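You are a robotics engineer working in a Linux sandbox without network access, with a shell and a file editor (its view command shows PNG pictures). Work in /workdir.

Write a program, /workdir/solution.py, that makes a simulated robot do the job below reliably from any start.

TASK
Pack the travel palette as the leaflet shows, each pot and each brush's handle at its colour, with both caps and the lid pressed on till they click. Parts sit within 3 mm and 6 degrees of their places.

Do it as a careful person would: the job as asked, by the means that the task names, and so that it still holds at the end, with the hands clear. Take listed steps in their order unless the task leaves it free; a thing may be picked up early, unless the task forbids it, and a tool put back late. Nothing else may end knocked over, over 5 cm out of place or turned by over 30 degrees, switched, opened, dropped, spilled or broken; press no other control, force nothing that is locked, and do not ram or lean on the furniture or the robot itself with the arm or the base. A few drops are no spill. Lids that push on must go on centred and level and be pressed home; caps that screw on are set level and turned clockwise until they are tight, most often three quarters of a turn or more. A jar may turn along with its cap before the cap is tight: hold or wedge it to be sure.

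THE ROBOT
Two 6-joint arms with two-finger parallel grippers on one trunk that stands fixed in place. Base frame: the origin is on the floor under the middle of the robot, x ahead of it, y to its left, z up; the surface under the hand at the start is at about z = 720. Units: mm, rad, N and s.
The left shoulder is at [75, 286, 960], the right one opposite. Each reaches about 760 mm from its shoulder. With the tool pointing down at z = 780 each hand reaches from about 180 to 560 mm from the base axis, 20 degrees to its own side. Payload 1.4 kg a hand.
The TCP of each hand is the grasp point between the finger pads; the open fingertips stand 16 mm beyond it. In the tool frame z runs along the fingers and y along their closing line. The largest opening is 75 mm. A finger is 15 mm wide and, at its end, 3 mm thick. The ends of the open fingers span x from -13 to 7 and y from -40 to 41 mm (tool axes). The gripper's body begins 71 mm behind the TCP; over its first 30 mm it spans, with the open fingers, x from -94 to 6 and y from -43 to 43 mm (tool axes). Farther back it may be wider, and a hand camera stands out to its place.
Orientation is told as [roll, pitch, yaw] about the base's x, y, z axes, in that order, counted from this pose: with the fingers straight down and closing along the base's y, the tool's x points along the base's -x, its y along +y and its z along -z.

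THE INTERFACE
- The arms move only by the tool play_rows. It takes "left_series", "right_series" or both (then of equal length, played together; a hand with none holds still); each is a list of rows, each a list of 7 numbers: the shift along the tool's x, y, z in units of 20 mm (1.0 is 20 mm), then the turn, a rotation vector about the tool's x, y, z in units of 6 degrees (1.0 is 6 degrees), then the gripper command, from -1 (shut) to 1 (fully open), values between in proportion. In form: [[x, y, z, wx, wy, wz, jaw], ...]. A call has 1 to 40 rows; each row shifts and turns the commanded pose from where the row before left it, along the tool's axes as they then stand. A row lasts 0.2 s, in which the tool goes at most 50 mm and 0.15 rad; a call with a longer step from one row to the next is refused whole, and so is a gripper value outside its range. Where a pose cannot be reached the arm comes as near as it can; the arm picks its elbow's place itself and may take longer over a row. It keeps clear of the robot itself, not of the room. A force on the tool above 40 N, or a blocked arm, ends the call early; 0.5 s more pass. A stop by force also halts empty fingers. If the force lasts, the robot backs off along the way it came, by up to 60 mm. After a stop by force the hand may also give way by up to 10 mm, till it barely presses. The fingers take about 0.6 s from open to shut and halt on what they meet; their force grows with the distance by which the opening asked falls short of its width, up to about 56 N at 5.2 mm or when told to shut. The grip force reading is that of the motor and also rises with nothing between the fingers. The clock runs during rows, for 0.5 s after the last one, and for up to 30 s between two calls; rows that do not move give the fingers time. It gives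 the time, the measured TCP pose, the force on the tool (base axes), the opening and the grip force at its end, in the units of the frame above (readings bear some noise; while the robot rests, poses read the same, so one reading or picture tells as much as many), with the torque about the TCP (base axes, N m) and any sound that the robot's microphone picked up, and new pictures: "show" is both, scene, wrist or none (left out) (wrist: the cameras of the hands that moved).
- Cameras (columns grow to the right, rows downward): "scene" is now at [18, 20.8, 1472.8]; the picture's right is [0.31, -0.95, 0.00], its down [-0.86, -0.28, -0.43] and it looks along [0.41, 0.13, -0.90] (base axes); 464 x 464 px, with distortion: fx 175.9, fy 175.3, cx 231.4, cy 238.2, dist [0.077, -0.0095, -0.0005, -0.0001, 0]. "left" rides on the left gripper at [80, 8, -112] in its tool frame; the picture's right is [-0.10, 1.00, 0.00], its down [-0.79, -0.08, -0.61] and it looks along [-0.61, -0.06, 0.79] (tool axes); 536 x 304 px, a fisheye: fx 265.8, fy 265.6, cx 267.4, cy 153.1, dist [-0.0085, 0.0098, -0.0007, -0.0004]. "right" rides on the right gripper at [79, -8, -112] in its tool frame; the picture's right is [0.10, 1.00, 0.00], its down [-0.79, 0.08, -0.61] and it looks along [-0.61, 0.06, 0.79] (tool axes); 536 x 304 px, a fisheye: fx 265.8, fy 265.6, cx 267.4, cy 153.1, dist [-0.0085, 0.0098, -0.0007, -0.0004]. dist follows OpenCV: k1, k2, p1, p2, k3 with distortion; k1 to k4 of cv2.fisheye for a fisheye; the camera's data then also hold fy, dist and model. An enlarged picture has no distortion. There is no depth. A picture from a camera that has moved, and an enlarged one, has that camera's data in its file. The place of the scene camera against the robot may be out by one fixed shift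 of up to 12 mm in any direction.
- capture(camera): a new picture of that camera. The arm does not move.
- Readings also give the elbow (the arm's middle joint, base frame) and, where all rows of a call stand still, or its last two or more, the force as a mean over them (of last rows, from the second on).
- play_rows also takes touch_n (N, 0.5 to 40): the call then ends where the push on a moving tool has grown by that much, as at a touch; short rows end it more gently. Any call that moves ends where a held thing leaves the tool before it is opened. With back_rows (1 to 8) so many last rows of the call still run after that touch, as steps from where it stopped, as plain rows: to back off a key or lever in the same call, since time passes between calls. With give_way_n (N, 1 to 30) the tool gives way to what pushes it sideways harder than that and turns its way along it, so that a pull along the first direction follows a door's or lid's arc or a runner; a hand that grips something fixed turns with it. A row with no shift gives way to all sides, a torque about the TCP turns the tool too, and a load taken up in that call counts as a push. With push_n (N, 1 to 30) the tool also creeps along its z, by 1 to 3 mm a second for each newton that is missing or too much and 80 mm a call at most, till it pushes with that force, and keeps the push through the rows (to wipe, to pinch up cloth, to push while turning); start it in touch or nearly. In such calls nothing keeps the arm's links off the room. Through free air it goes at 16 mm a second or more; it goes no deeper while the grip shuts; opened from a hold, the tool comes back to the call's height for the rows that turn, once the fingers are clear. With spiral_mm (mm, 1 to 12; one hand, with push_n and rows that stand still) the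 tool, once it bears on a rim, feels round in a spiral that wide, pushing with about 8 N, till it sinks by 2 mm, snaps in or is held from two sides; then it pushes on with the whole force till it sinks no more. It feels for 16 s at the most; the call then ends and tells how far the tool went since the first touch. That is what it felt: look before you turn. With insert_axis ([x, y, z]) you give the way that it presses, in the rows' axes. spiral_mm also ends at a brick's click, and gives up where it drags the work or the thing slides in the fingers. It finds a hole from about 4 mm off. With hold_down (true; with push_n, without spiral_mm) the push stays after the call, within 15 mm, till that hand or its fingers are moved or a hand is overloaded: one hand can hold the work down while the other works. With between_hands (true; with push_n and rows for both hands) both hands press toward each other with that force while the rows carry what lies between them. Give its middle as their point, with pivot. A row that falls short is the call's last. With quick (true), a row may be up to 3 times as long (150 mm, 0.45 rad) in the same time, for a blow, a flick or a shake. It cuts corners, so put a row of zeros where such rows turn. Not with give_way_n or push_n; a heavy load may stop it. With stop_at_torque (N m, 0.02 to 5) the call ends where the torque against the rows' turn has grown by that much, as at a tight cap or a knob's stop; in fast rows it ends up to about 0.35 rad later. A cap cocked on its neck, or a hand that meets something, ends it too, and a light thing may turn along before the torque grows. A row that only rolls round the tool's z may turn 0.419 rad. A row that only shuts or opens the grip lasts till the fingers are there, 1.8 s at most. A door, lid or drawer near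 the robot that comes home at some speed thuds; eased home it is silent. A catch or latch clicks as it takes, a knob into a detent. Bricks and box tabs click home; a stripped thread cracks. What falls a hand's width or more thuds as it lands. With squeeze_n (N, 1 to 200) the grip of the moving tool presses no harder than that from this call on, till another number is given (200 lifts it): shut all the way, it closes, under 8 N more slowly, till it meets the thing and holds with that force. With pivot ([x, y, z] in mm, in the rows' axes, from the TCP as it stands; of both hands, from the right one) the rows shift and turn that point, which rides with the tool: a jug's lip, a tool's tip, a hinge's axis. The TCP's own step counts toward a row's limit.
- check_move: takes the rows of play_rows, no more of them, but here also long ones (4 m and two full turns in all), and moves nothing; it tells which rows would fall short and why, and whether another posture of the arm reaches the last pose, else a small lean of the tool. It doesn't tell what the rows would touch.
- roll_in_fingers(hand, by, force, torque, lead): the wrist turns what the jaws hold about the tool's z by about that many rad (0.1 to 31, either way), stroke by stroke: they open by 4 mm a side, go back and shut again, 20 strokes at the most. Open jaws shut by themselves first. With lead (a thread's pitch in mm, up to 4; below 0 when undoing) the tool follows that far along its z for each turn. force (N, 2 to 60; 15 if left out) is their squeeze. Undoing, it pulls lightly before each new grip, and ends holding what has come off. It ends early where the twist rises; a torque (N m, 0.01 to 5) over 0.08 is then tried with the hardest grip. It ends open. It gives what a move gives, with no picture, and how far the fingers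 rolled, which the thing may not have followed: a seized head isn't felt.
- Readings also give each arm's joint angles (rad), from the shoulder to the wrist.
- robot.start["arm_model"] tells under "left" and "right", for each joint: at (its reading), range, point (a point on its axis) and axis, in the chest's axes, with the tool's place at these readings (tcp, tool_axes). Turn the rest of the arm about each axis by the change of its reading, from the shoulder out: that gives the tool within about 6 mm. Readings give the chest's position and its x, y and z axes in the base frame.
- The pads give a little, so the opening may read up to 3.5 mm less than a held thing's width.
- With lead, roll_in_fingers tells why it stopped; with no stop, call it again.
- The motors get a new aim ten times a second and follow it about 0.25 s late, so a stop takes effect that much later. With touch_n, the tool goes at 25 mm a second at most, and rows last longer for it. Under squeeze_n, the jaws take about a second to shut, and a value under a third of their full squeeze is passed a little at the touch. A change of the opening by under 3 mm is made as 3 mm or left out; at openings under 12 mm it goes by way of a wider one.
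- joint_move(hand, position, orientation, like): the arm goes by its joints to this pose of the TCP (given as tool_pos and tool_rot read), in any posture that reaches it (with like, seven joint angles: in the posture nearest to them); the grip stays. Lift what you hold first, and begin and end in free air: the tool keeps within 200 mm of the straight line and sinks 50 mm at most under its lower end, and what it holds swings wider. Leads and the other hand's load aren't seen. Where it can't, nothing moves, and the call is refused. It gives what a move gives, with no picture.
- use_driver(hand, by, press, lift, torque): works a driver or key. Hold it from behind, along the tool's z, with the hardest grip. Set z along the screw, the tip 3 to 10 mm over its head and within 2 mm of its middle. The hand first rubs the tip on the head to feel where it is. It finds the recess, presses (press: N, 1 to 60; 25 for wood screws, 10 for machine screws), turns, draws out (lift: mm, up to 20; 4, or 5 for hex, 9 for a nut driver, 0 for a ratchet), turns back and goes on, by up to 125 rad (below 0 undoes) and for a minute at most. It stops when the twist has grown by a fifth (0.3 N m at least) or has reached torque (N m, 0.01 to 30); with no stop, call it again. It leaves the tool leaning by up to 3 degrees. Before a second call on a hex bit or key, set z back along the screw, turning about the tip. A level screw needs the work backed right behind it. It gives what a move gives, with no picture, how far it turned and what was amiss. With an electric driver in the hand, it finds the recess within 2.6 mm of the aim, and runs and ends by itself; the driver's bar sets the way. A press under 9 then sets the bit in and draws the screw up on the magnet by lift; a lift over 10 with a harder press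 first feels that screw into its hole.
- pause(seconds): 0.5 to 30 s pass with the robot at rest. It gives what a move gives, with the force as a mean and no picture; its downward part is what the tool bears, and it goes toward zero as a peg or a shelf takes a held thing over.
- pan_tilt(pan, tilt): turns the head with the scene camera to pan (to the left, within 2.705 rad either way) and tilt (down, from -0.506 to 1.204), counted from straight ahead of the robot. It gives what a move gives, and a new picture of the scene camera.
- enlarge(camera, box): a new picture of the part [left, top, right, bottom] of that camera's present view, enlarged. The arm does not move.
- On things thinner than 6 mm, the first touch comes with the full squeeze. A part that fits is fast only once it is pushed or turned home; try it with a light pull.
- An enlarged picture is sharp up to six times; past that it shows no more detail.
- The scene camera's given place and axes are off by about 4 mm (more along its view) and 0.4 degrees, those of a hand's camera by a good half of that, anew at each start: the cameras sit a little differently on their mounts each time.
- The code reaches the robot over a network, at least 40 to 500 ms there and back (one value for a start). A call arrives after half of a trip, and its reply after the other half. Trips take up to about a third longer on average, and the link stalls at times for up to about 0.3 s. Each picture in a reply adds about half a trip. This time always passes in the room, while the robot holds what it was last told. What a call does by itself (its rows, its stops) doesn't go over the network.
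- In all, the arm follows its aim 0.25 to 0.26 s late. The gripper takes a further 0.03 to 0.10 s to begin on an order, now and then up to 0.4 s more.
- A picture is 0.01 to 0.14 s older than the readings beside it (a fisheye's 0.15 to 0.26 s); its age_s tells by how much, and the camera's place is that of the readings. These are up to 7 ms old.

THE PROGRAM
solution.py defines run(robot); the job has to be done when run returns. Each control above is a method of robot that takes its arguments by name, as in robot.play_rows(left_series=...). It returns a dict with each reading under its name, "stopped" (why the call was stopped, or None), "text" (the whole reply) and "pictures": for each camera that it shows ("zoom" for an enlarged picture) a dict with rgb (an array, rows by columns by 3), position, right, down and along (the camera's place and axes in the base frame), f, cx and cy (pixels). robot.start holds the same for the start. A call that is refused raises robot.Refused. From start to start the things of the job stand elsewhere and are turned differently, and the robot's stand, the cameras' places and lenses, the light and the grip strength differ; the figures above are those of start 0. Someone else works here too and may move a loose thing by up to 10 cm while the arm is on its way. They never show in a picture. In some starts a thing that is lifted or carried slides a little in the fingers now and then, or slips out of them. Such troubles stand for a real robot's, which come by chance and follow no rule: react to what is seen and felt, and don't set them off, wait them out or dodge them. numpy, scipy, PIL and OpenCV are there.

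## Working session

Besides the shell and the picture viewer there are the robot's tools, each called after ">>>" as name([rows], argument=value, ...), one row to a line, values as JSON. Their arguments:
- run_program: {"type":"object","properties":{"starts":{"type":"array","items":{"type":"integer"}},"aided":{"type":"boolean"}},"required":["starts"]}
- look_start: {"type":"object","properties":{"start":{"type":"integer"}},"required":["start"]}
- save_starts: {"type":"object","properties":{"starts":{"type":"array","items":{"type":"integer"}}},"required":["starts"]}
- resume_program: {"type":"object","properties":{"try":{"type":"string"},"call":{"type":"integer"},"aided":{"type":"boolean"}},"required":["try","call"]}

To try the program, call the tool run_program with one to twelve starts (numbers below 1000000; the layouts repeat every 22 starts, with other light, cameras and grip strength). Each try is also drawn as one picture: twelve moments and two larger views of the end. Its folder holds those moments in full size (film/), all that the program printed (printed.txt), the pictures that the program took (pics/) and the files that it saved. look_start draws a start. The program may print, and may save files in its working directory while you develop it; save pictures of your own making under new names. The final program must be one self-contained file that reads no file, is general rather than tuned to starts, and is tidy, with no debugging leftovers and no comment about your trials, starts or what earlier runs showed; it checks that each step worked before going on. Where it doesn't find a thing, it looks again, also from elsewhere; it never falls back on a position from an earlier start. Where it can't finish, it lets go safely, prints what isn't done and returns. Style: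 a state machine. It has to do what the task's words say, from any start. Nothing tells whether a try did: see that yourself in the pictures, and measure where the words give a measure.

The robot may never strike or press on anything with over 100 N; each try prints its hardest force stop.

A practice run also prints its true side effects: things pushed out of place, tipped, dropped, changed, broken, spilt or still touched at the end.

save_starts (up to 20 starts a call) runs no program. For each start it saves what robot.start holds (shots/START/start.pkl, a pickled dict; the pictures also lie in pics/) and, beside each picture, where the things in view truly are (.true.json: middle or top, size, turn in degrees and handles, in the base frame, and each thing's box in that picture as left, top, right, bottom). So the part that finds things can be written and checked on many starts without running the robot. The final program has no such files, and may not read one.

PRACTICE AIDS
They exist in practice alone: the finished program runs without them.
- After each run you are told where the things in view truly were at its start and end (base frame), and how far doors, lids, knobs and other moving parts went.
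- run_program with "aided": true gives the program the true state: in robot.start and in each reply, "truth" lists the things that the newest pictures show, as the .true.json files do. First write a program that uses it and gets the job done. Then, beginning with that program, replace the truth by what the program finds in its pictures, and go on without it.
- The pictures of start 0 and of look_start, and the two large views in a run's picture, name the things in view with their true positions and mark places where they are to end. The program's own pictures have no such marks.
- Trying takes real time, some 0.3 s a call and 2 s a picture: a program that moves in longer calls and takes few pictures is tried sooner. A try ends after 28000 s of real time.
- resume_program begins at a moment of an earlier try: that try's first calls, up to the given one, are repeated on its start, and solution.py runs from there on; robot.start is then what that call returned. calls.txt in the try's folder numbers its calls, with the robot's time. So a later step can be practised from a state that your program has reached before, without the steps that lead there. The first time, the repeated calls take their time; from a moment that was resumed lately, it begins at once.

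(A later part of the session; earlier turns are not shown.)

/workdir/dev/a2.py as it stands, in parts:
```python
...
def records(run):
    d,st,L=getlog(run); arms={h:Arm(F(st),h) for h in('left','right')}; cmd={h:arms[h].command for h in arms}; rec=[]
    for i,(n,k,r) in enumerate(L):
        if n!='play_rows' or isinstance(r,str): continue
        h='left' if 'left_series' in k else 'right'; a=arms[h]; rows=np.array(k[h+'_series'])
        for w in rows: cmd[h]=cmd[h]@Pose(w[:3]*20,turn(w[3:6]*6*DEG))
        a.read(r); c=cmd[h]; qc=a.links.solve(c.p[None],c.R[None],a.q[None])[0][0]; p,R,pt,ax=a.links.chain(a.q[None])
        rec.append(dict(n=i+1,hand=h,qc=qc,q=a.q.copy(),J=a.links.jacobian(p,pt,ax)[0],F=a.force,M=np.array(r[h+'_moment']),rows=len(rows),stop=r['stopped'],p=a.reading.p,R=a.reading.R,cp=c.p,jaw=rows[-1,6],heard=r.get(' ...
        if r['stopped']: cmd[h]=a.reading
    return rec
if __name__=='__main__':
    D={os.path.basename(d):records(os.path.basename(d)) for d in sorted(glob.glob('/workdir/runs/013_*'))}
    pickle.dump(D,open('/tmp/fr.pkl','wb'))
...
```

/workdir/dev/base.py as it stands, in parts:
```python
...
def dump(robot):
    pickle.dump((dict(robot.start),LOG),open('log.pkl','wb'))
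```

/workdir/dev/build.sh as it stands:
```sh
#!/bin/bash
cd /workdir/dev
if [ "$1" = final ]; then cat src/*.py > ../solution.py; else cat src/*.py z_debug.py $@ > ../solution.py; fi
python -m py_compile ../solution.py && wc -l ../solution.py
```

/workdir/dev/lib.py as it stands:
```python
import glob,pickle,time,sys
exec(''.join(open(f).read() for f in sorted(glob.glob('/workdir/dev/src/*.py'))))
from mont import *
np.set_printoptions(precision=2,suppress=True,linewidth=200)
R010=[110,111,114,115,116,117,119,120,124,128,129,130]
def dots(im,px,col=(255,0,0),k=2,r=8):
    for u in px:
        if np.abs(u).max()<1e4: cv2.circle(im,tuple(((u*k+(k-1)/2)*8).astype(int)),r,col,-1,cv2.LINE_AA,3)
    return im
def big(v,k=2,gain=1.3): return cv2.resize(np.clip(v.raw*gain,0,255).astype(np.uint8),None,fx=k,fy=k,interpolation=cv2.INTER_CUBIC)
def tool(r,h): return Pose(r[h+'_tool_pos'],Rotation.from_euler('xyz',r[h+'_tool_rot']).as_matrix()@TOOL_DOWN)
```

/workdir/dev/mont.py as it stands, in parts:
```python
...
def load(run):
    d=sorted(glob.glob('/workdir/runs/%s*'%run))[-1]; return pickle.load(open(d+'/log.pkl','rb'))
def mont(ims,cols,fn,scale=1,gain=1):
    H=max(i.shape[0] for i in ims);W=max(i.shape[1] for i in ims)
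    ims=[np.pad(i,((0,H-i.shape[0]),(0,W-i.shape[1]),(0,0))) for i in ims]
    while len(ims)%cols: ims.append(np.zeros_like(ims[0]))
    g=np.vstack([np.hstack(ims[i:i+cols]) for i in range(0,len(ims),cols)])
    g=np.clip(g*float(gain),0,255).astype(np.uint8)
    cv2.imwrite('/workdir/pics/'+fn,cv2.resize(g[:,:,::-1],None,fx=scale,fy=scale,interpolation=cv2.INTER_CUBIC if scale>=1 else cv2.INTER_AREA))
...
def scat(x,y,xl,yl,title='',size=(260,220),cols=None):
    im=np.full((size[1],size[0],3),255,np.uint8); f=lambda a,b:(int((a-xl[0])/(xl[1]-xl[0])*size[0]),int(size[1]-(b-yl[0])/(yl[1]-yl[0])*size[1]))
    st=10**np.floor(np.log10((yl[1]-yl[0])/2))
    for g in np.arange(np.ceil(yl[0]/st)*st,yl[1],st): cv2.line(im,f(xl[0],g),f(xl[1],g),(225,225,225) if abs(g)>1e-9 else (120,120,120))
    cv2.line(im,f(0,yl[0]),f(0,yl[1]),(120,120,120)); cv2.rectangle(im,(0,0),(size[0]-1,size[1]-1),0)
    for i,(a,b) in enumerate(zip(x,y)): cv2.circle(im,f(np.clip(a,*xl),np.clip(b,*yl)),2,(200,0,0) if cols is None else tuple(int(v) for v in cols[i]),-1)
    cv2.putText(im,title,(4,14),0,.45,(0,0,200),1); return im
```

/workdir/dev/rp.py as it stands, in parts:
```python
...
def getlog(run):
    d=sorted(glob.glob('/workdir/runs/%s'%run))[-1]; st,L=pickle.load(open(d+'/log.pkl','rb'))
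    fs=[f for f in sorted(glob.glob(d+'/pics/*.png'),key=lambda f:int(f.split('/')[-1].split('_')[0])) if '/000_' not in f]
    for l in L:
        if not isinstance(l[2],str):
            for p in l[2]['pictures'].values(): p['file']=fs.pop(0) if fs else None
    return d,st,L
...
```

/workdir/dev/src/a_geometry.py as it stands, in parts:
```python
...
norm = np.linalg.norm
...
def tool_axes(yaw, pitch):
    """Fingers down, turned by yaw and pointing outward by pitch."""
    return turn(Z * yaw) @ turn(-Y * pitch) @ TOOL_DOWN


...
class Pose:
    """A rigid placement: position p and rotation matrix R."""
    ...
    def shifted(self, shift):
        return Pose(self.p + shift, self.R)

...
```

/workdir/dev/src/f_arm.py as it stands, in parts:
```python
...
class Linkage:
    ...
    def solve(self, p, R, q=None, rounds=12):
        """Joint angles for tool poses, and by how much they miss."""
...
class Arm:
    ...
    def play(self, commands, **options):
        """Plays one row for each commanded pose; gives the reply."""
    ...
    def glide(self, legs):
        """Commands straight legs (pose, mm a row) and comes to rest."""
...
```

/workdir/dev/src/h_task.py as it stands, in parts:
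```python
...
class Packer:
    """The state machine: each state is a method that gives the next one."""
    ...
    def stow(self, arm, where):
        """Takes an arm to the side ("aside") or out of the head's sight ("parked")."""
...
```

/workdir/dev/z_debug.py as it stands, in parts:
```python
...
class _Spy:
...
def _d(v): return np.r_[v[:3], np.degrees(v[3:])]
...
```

View /workdir/pics/m.png

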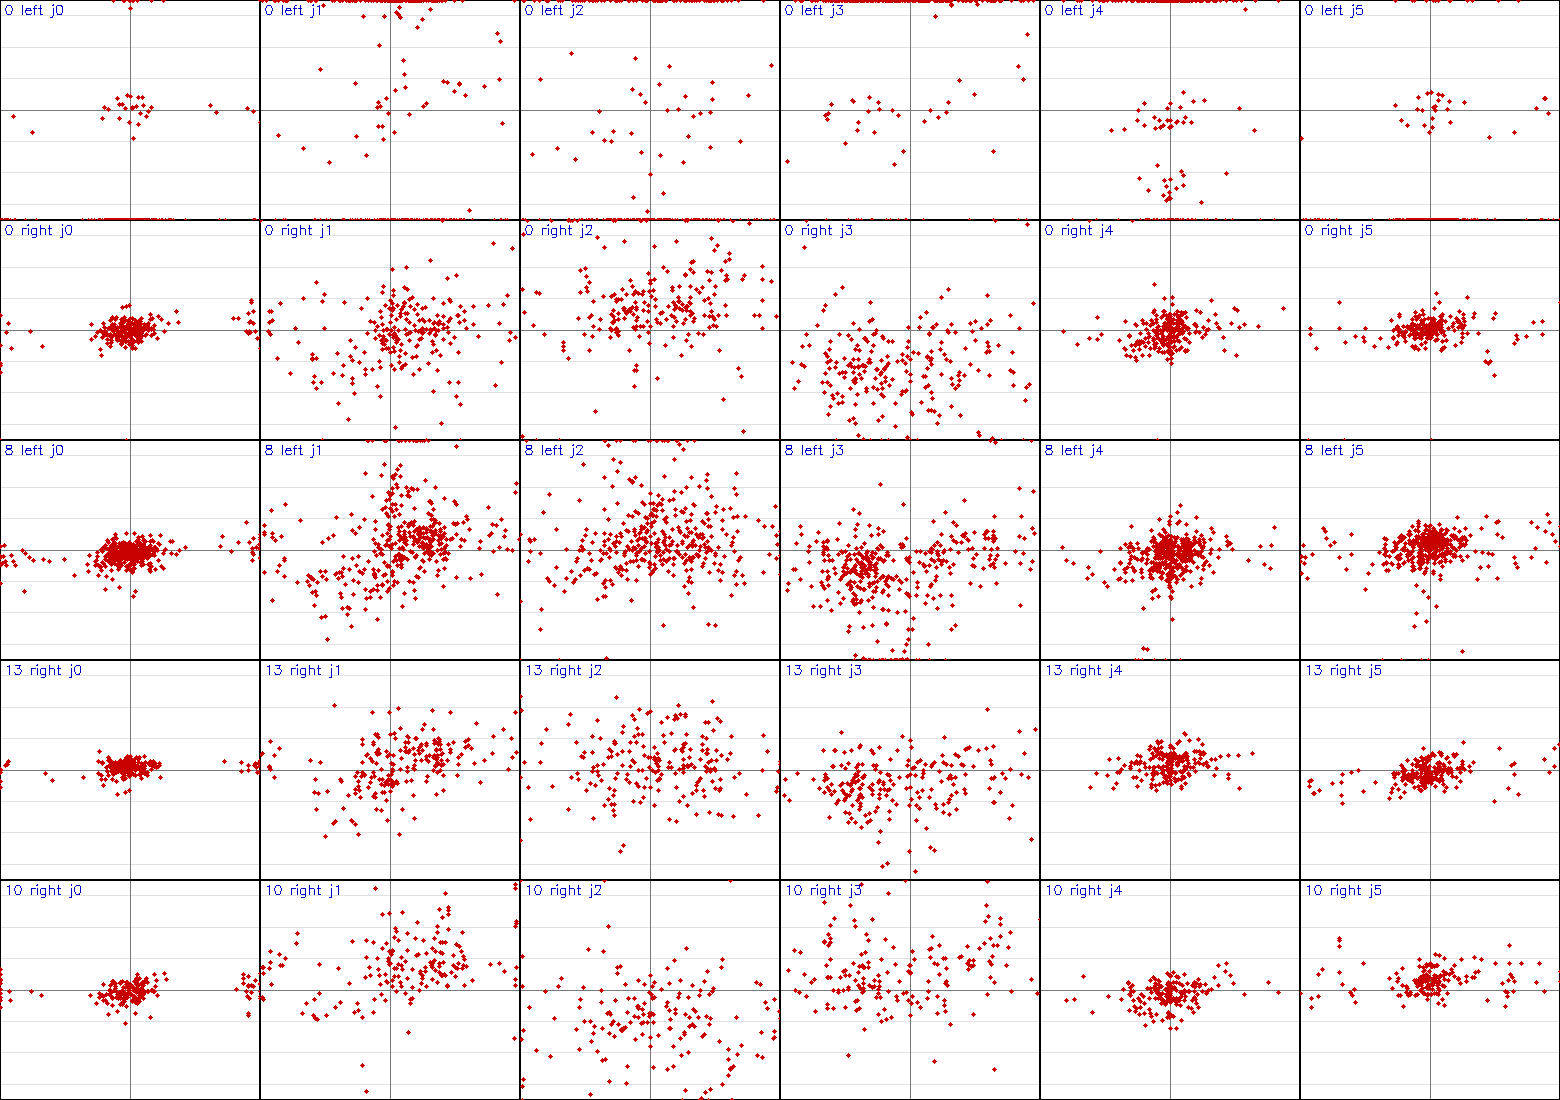

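```bash
cd /workdir/dev; cat > a4.py <<'E'
from rp import *
import re,collections,os
C=collections.Counter(); ex={}
for d in sorted(glob.glob('/workdir/runs/013_*')):
    _,st,L=getlog(os.path.basename(d))
    for i,(n,k,r) in enumerate(L):
        if isinstance(r,str): C['REF '+r[:80]]+=1; continue
        if n!='play_rows': continue
        for l in r['text'].splitlines():
            if re.match(r'(left|right)_|time_s|chest|head pan',l): continue
            key=re.sub(r'-?[\d.]+','#',l)[:230]; C[key]+=1; ex.setdefault(key,(d[-7:],i+1,l[:400]))
for k,v in C.most_common(30): print(v,ex.get(k,k))
E
python a4.py; python - <<'E'
import pickle,numpy as np
np.set_printoptions(precision=1,suppress=True,linewidth=200,sign=' ')
D=pickle.load(open('/tmp/fr.pkl','rb')); R=[r for r in D['013_start13'] if r['hand']=='right']
for a,b in list(zip(R,R[1:]))[8:36]:
    print(b['n'],b['rows'],'dc',b['cp']-a['cp'],'dp',b['p']-a['p'],'dq',((b['qr']-a['qr'])*1e3)[[0,1,3,4,5,6]].round(),'lag',((b['qc']-b['qr'][[0,1,3,4,5,6]])*1e3).round(),'F',b['F'])
E
```

```text
1462 ('_start0', 1, "left joints allow a turn about the tool's z of: [2.094, -2.269]")
1342 ('_start0', 2, "right joints allow a turn about the tool's z of: [2.269, -2.094]")
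21 ('start20', 238, "left hand out of reach, approached as far as the arm can: row 7 (row 7: the arm would meet the robot's body; short by 3.0 mm and 0.105 rad)")
20 ('_start1', 365, "right hand out of reach, approached as far as the arm can: row 16 (row 16: the arm would meet the robot's body; short by 34.0 mm and 0.105 rad)")
15 ('_start5', 138, 'right hand out of reach, approached as far as the arm can: row 9 (row 9: joint 6 at its end (1 is at the shoulder); short by 12.0 mm and 0.087 rad)')
4 ('_start0', 493, 'heard: snap')
4 ('start10', 104, "left hand out of reach, approached as far as the arm can: row 4 (row 4: the arm can't take that pose from this posture; short by 20.0 mm and 0.0 rad)")
2 ('_start0', 88, 'left hand out of reach, approached as far as the arm can: row 4 (row 4: joint 4 at its end (1 is at the shoulder); short by 6.0 mm and 0.0 rad)')
2 ('_start0', 629, "right hand out of reach, approached as far as the arm can: row 2 (row 2: the arm can't take that pose from this posture; short by 21.0 mm and 0.017 rad)")
23 5 dc [ -2.8  -1.  -30.8] dp [ -3.9  -1.6 -31.5] dq [ -2.  61.  42. -94.   6.   0.] lag [ 2.  8. -3. -2. -3. -0.] F [ 0.7 -0.7 -0.1]
25 2 dc [ 0.8  1.9 -4.4] dp [ 1.   1.8 -4.6] dq [  4.  12.   0. -15.  -2.   1.] lag [ 2.  8. -2. -2. -3. -2.] F [-0.1 -0.4  0.8]
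26 2 dc [ 0.5  0.7 -3.7] dp [-0.3  0.5 -4.7] dq [ 2. 14. -3. -4.  0. -1.] lag [ 0.  4.  1. -8. -5. -3.] F [-1.  -0.8  0.5]
27 2 dc [ 0.8  0.2  0.9] dp [ 0.8  1.  -1.1] dq [  0.   0.   7. -17.  -4.   0.] lag [ 1. -1.  1. -3. -2. -3.] F [ 0.5  0.2 -0.1]
28 2 dc [-0.1 -0.8  2. ] dp [ 0.1 -0.4  0. ] dq [ 0.  0.  0.  0.  0.  0.] lag [-1. -5. -2.  7. -1. -5.] F [ 1.1  0.4  0.5]
29 2 dc [-0.2 -0.4  2. ] dp [-0.3 -0.5  1.3] dq [-2. -3.  0.  5.  0.  0.] lag [ 1. -6. -6. 12. -1. -6.] F [ 0.9  1.  -0.6]
30 2 dc [ 0.  0.  0.] dp [-0.8 -0.1  0.8] dq [ 0.  0. -6. 12.  2. -4.] lag [ 1. -6.  0. -0. -3. -2.] F [-0.1  0.  -0.5]
31 14 dc [  10.4  299.7   37.5] dp [  12.6  300.1   45.6] dq [  576.   448. -1054.   590.   -17.   -35.] lag [ 1. 11.  1. -5. -2. -8.] F [-0.1 -1.2  1. ]
33 4 dc [ -1.2   0.7 -16.7] dp [ -1.1   0.6 -19. ] dq [  1.  35.   5. -26.  -2.  -5.] lag [  1.  -0.  16. -15.  -7.  -9.] F [ 0.7 -0.6  0.2]
34 2 dc [ 0.4  0.4 -4.9] dp [ 0.1  0.1 -7.4] dq [ -1.  -2.  32. -35.  -7.  -4.] lag [ 1. -0.  8. -8. -4. -7.] F [ 0.4  0.9 -0.1]
35 2 dc [ 0.3  0.2  2.5] dp [-0.5 -0.9  0.3] dq [ 0.  2. -4.  5.  0. -1.] lag [ 2. -6.  9. -9. -1. -5.] F [-1.   0.2 -1.7]
37 2 dc [ 1.1  0.8  0.6] dp [ 1.6  1.  -0.6] dq [  0.  -3.  11. -16.   2.   0.] lag [  2. -10.  10.  -7.  -1.  -2.] F [ 5.8  4.9 -0.1]
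38 2 dc [-0.  -0.   1.2] dp [-0.8 -0.4 -0.8] dq [ 0.  1.  1.  0.  0.  0.] lag [  2. -14.  12.  -7.  -1.   0.] F [ 1.2  1.1 -1.1]
39 2 dc [ 0.8  0.4  2. ] dp [ 0.1  0.1  0. ] dq [ 0.  0. -1.  2.  0.  0.] lag [  2. -18.  12.  -9.  -0.   3.] F [ 0.6  0.1 -0.6]
40 2 dc [ 0.7  0.3  2. ] dp [ 1.8 -0.8  2.7] dq [-2. -8.  7. -5.  1.  5.] lag [  3. -14.   6.  -5.  -0.   2.] F [ 6.1  4.4 -1.1]
41 2 dc [-1.1  1.1 -4.2] dp [-1.5  2.  -1.5] dq [  3.  -2.   8. -11.   2.   0.] lag [ 3. -1. -8.  6. -4. -1.] F [ 2.9  1.2  0.1]
42 2 dc [ 0.3 -0.9 -4.2] dp [ 0.7 -0.3  0. ] dq [ -1.   7. -12.   9.   0.   0.] lag [ 2.  5. -6. -0. -5. -3.] F [-1.2 -0.6 -0.2]
43 2 dc [-0.4 -0.6 -4.3] dp [-0.5  0.1 -3.9] dq [  0.  17. -22.  12.  -5.  -4.] lag [  1.  -2.  14. -15.  -3.  -2.] F [-2.3 -2.2  1.1]
44 4 dc [-0.  -0.9 23.6] dp [-0.9 -1.5 13.3] dq [  0. -21. -11.  35.   0.  -1.] lag [  0. -15.  -3.   8.  -1.  -1.] F [ 0.9  1.4 -0.3]
46 2 dc [ 0.8  0.4  0.6] dp [ 0.9  0.9  3.7] dq [ 0. -7.  0.  0.  2.  1.] lag [  1. -15.   9.  -4.   1.   0.] F [ 2.   1.  -0.5]
47 3 dc [ 0.  -0.3 -9.8] dp [ 0.7 -0.3 -6.1] dq [  0.  -3.  31. -35.   0.   0.] lag [ 1. -6.  6. -4.  3.  2.] F [ 0.1  0.  -0.5]
48 2 dc [-0.7 -0.  -3.7] dp [ 0.2  0.7 -1.8] dq [  1.  14. -19.  11.   5.   4.] lag [  2.  -9.  18. -11.   2.   1.] F [-3.7 -3.1  0. ]
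50 2 dc [-1.5 -0.4 -4.5] dp [-2.5 -2.1 -6.6] dq [  0.  -7.  37. -25.   0.   0.] lag [ 2. -5.  4. -5. -1. -1.] F [ 0.4  0.6  0.5]
51 2 dc [ 1.2  1.9  2.4] dp [ 0.3  0.7  0.3] dq [ 0.  2. -4.  2. -2. -4.] lag [  3.  -2. -10.   1.  -1.   1.] F [-1.3 -1.4 -0.4]
52 2 dc [ 0.9  1.2  2.1] dp [ 2.6  1.6  4.4] dq [  0.   1. -19.   7.   0.   2.] lag [ 4. -1. -3.  0. -2.  0.] F [ 2.6  2.7 -0.8]
53 2 dc [-1.7 -0.4 -2.4] dp [-2.6 -1.4 -5.4] dq [  0.  -1.  25. -14.   0.   0.] lag [  4.  -1. -18.  10.  -4.   0.] F [-5.3 -3.5  0. ]
54 2 dc [ 0.8  1.  -4.6] dp [ 0.9  2.7  1.5] dq [  4.   3. -13.   2.   2.   2.] lag [ 1.  6. -6. -3. -6. -1.] F [-1.9 -1.6 -0.9]
55 2 dc [ 0.3 -2.1 -4.5] dp [-0.3 -1.5 -3.9] dq [-4. 11. -7.  3. -4.  0.] lag [  1.   2.   5. -11.  -4.  -2.] F [-5.2 -4.2  0.3]
```

```bash
cd /workdir/dev; cat > a3.py <<'E'
from lib import *
D=pickle.load(open('/tmp/fr.pkl','rb')); ims=[]; k=[0,1,3,4,5,6]
for run,h in [('013_start0','right'),('013_start8','left'),('013_start13','right')]:
    R=[r for r in D[run] if r['hand']==h]; q=np.array([r['qr'][k] for r in R]); qc=np.array([r['qc'] for r in R]); qi=np.array([r['q'] for r in R])
    tau=np.array([-r['J'].T@np.r_[r['F']*1e-3,r['M']] for r in R]); lag=(qc-q)*1e3; dq=np.diff(q,axis=0)*1e3; dqc=np.diff(qc,axis=0)*1e3
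    small=np.abs(dqc).max(1)<60
    print(run,h,'pose-reading noise in joints',np.std(np.diff(qi-q,axis=0)[small],0)*1e3/1.414)
    for j in range(6): ims.append(scat(np.diff(lag[:,j])[small],np.diff(tau[:,j])[small],(-30,30),(-3,3) if j<3 else (-.6,.6),'dlag-dtau %s j%d'%(run[9:],j)))
    for j in range(6): ims.append(scat(dqc[small,j],dq[small,j],(-30,30),(-30,30),'dqc-dq j%d'%j))
mont(ims,6,'m.png')
E
python a3.py
```

```text
013_start0 right pose-reading noise in joints [0.62 1.25 2.19 1.64 0.72 0.76]
013_start8 left pose-reading noise in joints [0.69 1.02 1.81 1.54 0.78 0.87]
013_start13 right pose-reading noise in joints [0.66 1.21 2.03 1.6  0.88 0.85]
```

View /workdir/pics/m.png

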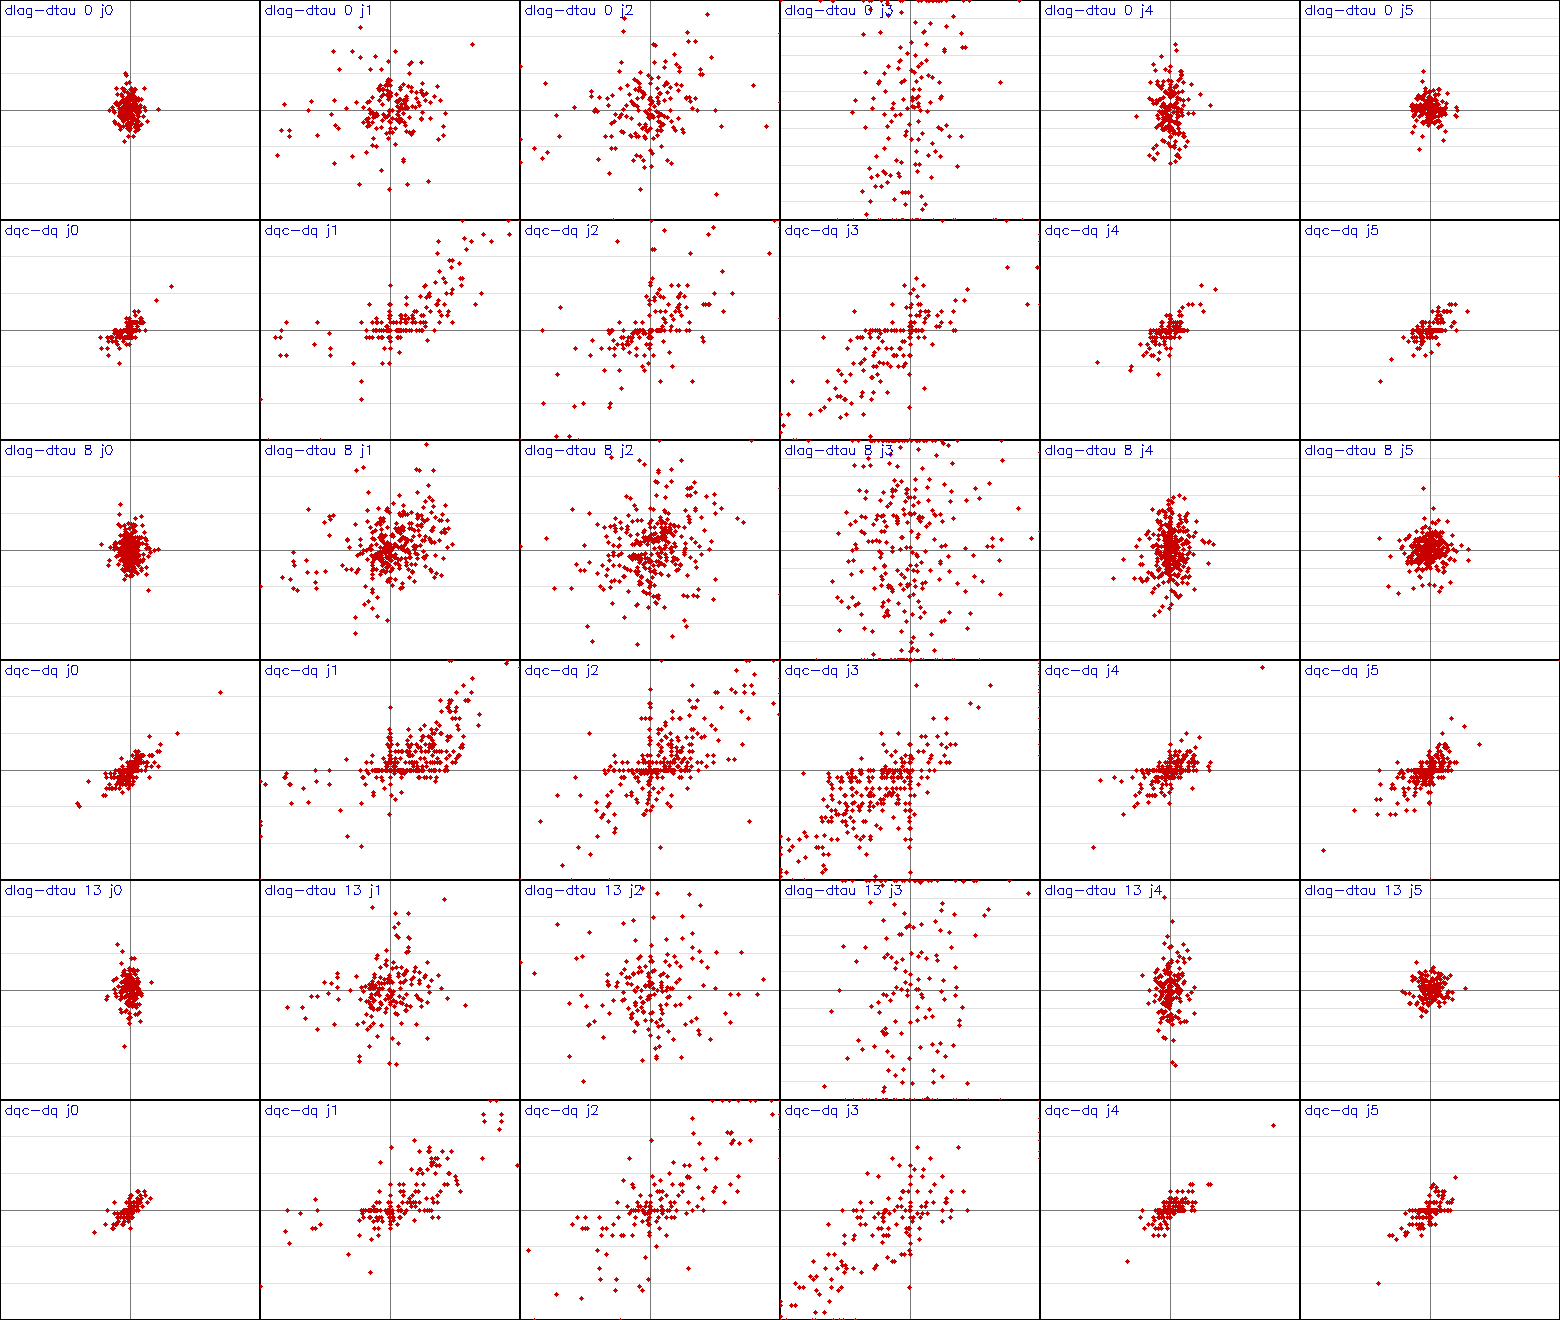

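```bash
cd /workdir/dev; cat > a5.py <<'E'
from rp import *
import sys
np.set_printoptions(precision=1,suppress=True,linewidth=200)
def moved(run,thr=1.5):
    d,st,L=getlog(run); last={}
    for i,(n,k,r) in enumerate(L):
        if isinstance(r,str): continue
        ch=[]
        for t in r.get('truth') or []:
            c=np.array(t['centre']); 
            if t['name'] in last and np.linalg.norm(c-last[t['name']])>thr and 'shirt' not in t['name']: ch.append('%s%s'%(t['name'].replace(' pot','')[-10:],(c-last[t['name']]).astype(int)))
            last[t['name']]=c
        if ch: yield i+1,ch
if __name__=='__main__':
    for n,ch in moved(sys.argv[1]):
        if n>int(sys.argv[2]): print(n,*ch)
E
python a5.py 013_start8 395 | cut -c1-200; sed -n '/white pot: packed/,$p' ../runs/013_start8/debug.txt | cut -c1-150
```

```text
405 white cap[ 44 542  60]
407 white cap[  2   3 -11]
408 white cap[-3  1 -9]
410 white cap[ 0  0 -2]
411 white cap[-1  0 -5]
412 white cap[ 0  0 -3]
437 blue cap[230 463  61]
438 blue cap[-4  4 -5]
440 blue cap[ -4   2 -12]
441 blue cap[ 3  2 -3]
446 blue cap[-1  0 -2]
448 blue cap[ 2  0 -1]
455 blue cap[ 2  0 -4]
462 obalt blue[-19  -4   0] lamp black[-15  -3   0] sap green[-12  -3   0] admium red[-10  -3   0] nium white[-17 -11   0] rnt sienna[-14 -11   0] raw sienna[-12 -11   0] mon yellow[ -9 -11   0] blue 
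463 blue cap[-2  0 -5]
475 flat brush[  5 163  27]
477 flat brush[ 1 -8 -3]
478 flat brush[ -5   1 -13]
480 flat brush[ 0 -2 -2]
481 flat brush[ 3 -1  2]
484 flat brush[ 0  1 -5]
485 flat brush[ 0  0 -2]
486 flat brush[-1 -1 -3]
492 flat brush[ 0  0 -2]
505 nder brush[ 4 87 28]
507 nder brush[  0  -3 -12]
508 nder brush[ 0  0 -2]
509 nder brush[-1  0 -3]
511 nder brush[ 1 -2 -3]
513 nder brush[ 1 -1 -3]
514 nder brush[ 0  1 -4]
531 able brush[0 2 0]
532 able brush[  2 152  27]
534 able brush[ 2 -5 -9]
535 able brush[-2  1 -5]
536 able brush[ 2 -1 -1]
538 able brush[-4  2  0]
539 able brush[ 1 -2 -2]
541 able brush[-3  2 -3]
543 able brush[ 3 -1 -3]
544 able brush[ 0  0 -2]
545 able brush[ 0 -1 -3]
557 alette lid[  -4 -317   46]
559 alette lid[ -6  -4 -14]
563 alette lid[ 1  1 -2]
568 alette lid[ 0 -1 -3]
570 alette lid[ 1 -1 -3]
584 alette lid[-5 -1 -3]
titanium white pot: packed [ 0.3 -0.   1.1] [-0.7 -0.2  0. ] 0.67 0.27
#396 650s PLAN white pot cap left -48/9>24/9 final
  #404 grasp open 34.0 [-1.6 -0.  -2.   0.  -0.3  0.2]
  #406 inspect True held [-1.6  0.1 -1.8 -0.1 -0.3  0.2] to go [ -1.3   3.4 -31.9  -0.2  -0.1   0.6]
  #409 inspect True held [-1.4  0.1 -2.4 -0.  -0.5  0.2] to go [ -0.4   0.  -13.2   0.    0.3   0. ]
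  #414 lower from [ -0.2   0.2 -11.7   0.1   0.1  -0.1] to [-0.   0.1 -3.3 -0.  -0.1  0.1] F [-1.9  0.4  7.1]
   #418 {'heard': 'snap'}
white pot cap: packed [-0.9  0.1  2.6] [-0.2 -0.   0. ] 0.9 0.64
#423 694s PLAN blue pot cap left -57/17>59/0 final
#425 700s PLAN blue pot cap left -59/4>12/4 final
  #436 grasp open 34.0 [-0.2  0.  -0.5  0.  -0.2  0. ]
  #439 inspect True held [-0.3  0.1 -0.9 -0.2  1.1  0.1] to go [ -0.5   2.2 -27.9   0.3  -1.7   0.3]
  #443 inspect True held [-0.3  0.  -1.  -0.3  1.2  0.1] to go [ -0.7  -1.7 -12.9  -0.    0.2  -0.3]
  #449 lower from [  0.8  -0.1 -11.1  -0.    0.   -0. ] to [ -1.2  -0.5 -10.5  -0.3   0.2  -0. ] F [3.9 1.7 1.4]
no click
blue pot cap: packed [-3.5 -0.4  5.4] [-0.4 -1.9 -0. ] 0.93 0.82
#466 761s PLAN short flat brush left 0/0>0/0 final
  #474 grasp open 10.0 [ 0.4 -0.  -1.6  0.1  0.1 -0. ]
  #476 inspect True held [ 0.3 -0.1 -1.7  0.1 -0.1 -0.2] to go [ -4.1  -9.7 -28.3  -0.    0.1   2.2]
  #479 inspect True held [ 0.9 -0.1 -0.3  0.2 -2.9 -0.7] to go [  0.8  -1.9 -11.5  -0.    2.6   0.4]
  #491 lower from [ -0.4  -0.2 -12.5  -0.   -0.1   0.3] to [ 0.6  0.7 -0.7  0.1 -0.1 -0.1] F [ 1.3 -1.2  3.3]
short flat brush: packed [-0.8  0.  -2.9] [-0.  -2.   0.5] 0.9 0.27
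#495 803s PLAN fan blender brush left 0/0>0/0 final
  #504 grasp open 10.0 [-1.  -0.  -3.9 -0.3 -0.1 -0. ]
  #506 inspect True held [-1.   0.1 -5.  -0.2  1.3  0.4] to go [ -2.   -5.5 -30.6  -0.1  -1.9   2.6]
  #510 inspect True held [-0.6  0.4 -5.9 -0.2 -2.6 -0.1] to go [ -0.6  -3.3 -13.7  -0.1   4.    0.5]
  #516 lower from [  0.    0.6 -11.9  -0.3  -0.1  -0.4] to [-0.6  1.3 -3.   0.2  0.1 -0.3] F [ 0.8 -1.4  3. ]
fan blender brush: packed [-0.7  0.3  1.3] [-0.  -3.5  0.2] 0.91 0.46
#520 839s PLAN sable brush left 0/0>0/0 final
  #531 grasp open 9.2 [-0.8 -0.  -3.9  0.1 -0.2  0. ]
  #533 inspect True held [ 0.2 -0.  -4.1  0.1  1.8  0.4] to go [ -0.2  -7.1 -29.7  -0.6  -2.4   2.4]
  #537 inspect False held [-1.4  0.  -3.1  0.1  0.7  0.3] to go [ -2.3   0.5 -11.9   0.1   1.4  -0.4]
  #544 lower from [ 2.3 -0.9 -9.  -0.1 -0.4  0.1] to [-1.6  1.3 -3.3  0.3  0.3 -0.2] F [-1.6  0.7  1.2]
sable brush: packed [-0.2  0.4  2.8] [ 0.   2.5 -0.3] 0.98 0.5
#548 879s PLAN lid left 0/4>-90/4 final
  #556 grasp open 13.7 [ 1.5 -0.   0.9 -0.   0.4 -0. ]
  #558 inspect True held [ 1.4 -0.3 -2.   2.2  1.9  0.4] to go [ -6.9  -4.8 -30.9  -1.7  -2.6   2.1]
  #562 inspect True held [ 1.4 -0.3 -1.6  2.6  2.7  0.3] to go [ -1.4  -3.  -15.5  -1.   -0.4   0.7]
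  #569 lower from [ -0.4  -0.4 -13.3   0.    0.5  -0.2] to [-1.2  1.3 -8.9  0.3  0.3 -0.2] F [-1.5  0.2  6.5]
no click
lid: packed [-0.6  0.7  4.2] [ 1.3 -1.1 -0.1] 0.98 0.72
END calls 588 time 947 cpu 42 packed 14
```

```bash
cd /workdir/dev; cat > x1.py <<'E'

def run(robot):
    import sys
    spy=_Spy(robot); P=Packer(spy); a=P.arms[1]; out=open('debug.txt','w'); k=[0,1,3,4,5,6]
    P.stow(P.arms[0],'parked')
    st={'q':None}
    def rep(tag,r):
        q=np.array(r['right_joint angles'])[k]; c=a.command; qc=a.links.solve(c.p[None],c.R[None],q[None])[0][0]
        print(spy.n,tag,'t%.1f'%r['time_s'],'c-r',_d(a.command-a.reading),'p',a.reading.p,'dq',((q-(q if st['q'] is None else st['q']))*1e3).round().astype(int),'lag',((qc-q)*1e3).round().astype(int),'F',np.array(r.get('right_mean force',a.force)),r['stopped'] or '',file=out); st['q']=q
        if tag.startswith('push'): print([l for l in r['text'].splitlines() if not l.startswith(('left_','right_','time','chest','head'))],file=out)
    def go(tag,d,still=1,**o):
        c=a.command.shifted(np.array(d,float)); rep(tag,a.play([c]*(1+still),**o))
    a.jaw=-1; a.glide([(Pose([400,-100,900],tool_axes(.5,0)),30),(Pose([400,-100,850],tool_axes(.5,0)),15)])
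    for i in range(3): go('still',[0,0,0],0)
    go('long',[0,0,0],15)
    for i in range(4): go('z-3',[0,0,-3])
    for i in range(7): go('z+3',[0,0,3])
    for i in range(7): go('z-3',[0,0,-3])
    go('long',[0,0,0],15)
    u=np.array([.86,.5,0])
    for s in(1,1,1,1,-1,-1,-1,-1,-1,-1,1,1,1): go('r%+d'%s,u*s*1.5)
    go('long',[0,0,0],15)
    a.glide([(Pose([272,0,850],tool_axes(.9,0)),30),(Pose([272,0,765],tool_axes(.9,0)),10)])
    for i in range(14): go('z-4',[0,0,-4])
    for i in range(3): go('z+20',[0,0,20])
    go('touch',[0,0,-40],0,touch_n=6.)
    a.command=a.reading
    go('push10',[0,0,0],9,push_n=10.); go('still',[0,0,0]); go('push25',[0,0,0],14,push_n=25.); go('still',[0,0,0])
    for i in range(3): go('z+10',[0,0,10])
    out.close(); pickle.dump((dict(robot.start),_LOG),open('log.pkl','wb'))
E
./build.sh x1.py
```

```text
1688 ../solution.py
```

>>> run_program(starts=[13], aided=true)

```text
start 13: the program ran to its end; ended at 108 s after 65 calls; force stops 0; side effects: sky palette board is still touched; picture: runs/014_start13/film.png
truly, at the start (base frame, mm): cobalt blue pot middle [350.0, -265.0, 745.0], turned -90.0 degrees; lamp black pot middle [534.0, -335.0, 747.0], turned 95.0 degrees; sap green pot middle [415.0, -332.0, 747.0], turned -90.0 degrees; cadmium red pot middle [480.0, -265.0, 747.0], turned -90.0 degrees; titanium white pot middle [350.0, -332.0, 745.0], turned -90.0 degrees; burnt sienna pot middle [415.0, -265.0, 747.0], turned -90.0 degrees; raw sienna pot middle [543.0, -252.0, 747.0], turned -91.0 degrees; lemon yellow pot middle [480.0, -332.0, 747.0], turned -90.0 degrees; short flat brush middle [408.0, -166.0, 749.0], turned -90.0 degrees; fan blender brush middle [407.0, -119.0, 749.0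], turned -90.0 degrees; sable brush middle [408.0, -211.0, 749.0], turned -90.0 degrees; blue pot cap middle [285.0, -265.0, 735.0], turned -90.0 degrees; white pot cap middle [285.0, -332.0, 735.0], turned -90.0 degrees; travel palette lid middle [415.0, 395.0, 753.0], turned 0.0 degrees; palette tray middle [415.0, 80.0, 742.0], turned -90.0 degrees; palette board middle [415.0, 80.0, 735.0], turned -90.0 degrees
truly, at the end (base frame, mm): cobalt blue pot middle [350.0, -265.0, 745.0], turned -90.0 degrees; lamp black pot middle [534.0, -335.0, 747.0], turned 95.0 degrees; sap green pot middle [415.0, -332.0, 747.0], turned -90.0 degrees; cadmium red pot middle [480.0, -265.0, 747.0], turned -90.0 degrees; titanium white pot middle [350.0, -332.0, 745.0], turned -90.0 degrees; burnt sienna pot middle [415.0, -265.0, 747.0], turned -90.0 degrees; lemon yellow pot middle [480.0, -332.0, 747.0], turned -90.0 degrees; short flat brush middle [408.0, -166.0, 749.0], turned -90.0 degrees; fan blender brush middle [407.0, -119.0, 749.0], turned -90.0 degrees; sable brush middle [408.0, -211.0, 749.0], turned -90.0 degrees; blue pot cap middle [285.0, -265.0, 735.0], turned -90.0 degrees; white pot cap middle [285.0, -332.0, 735.0], turned -90.0 degrees; travel palette lid middle [415.0, 395.0, 753.0], turned 0.0 degrees; palette board middle [415.0, 80.0, 735.0], turned -90.0 degrees; palette tray middle [415.0, 80.0, 742.0], turned -90.0 degrees; travel palette leaflet middle [704.0, 97.0, 853.0], turned -88.0 degrees
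   #58 {'stopped': "stopped in row 1 (right hand): the force on the tool changed by as much as was asked; the commanded pose now lies on the row's line, as far along as the tool got"}
```

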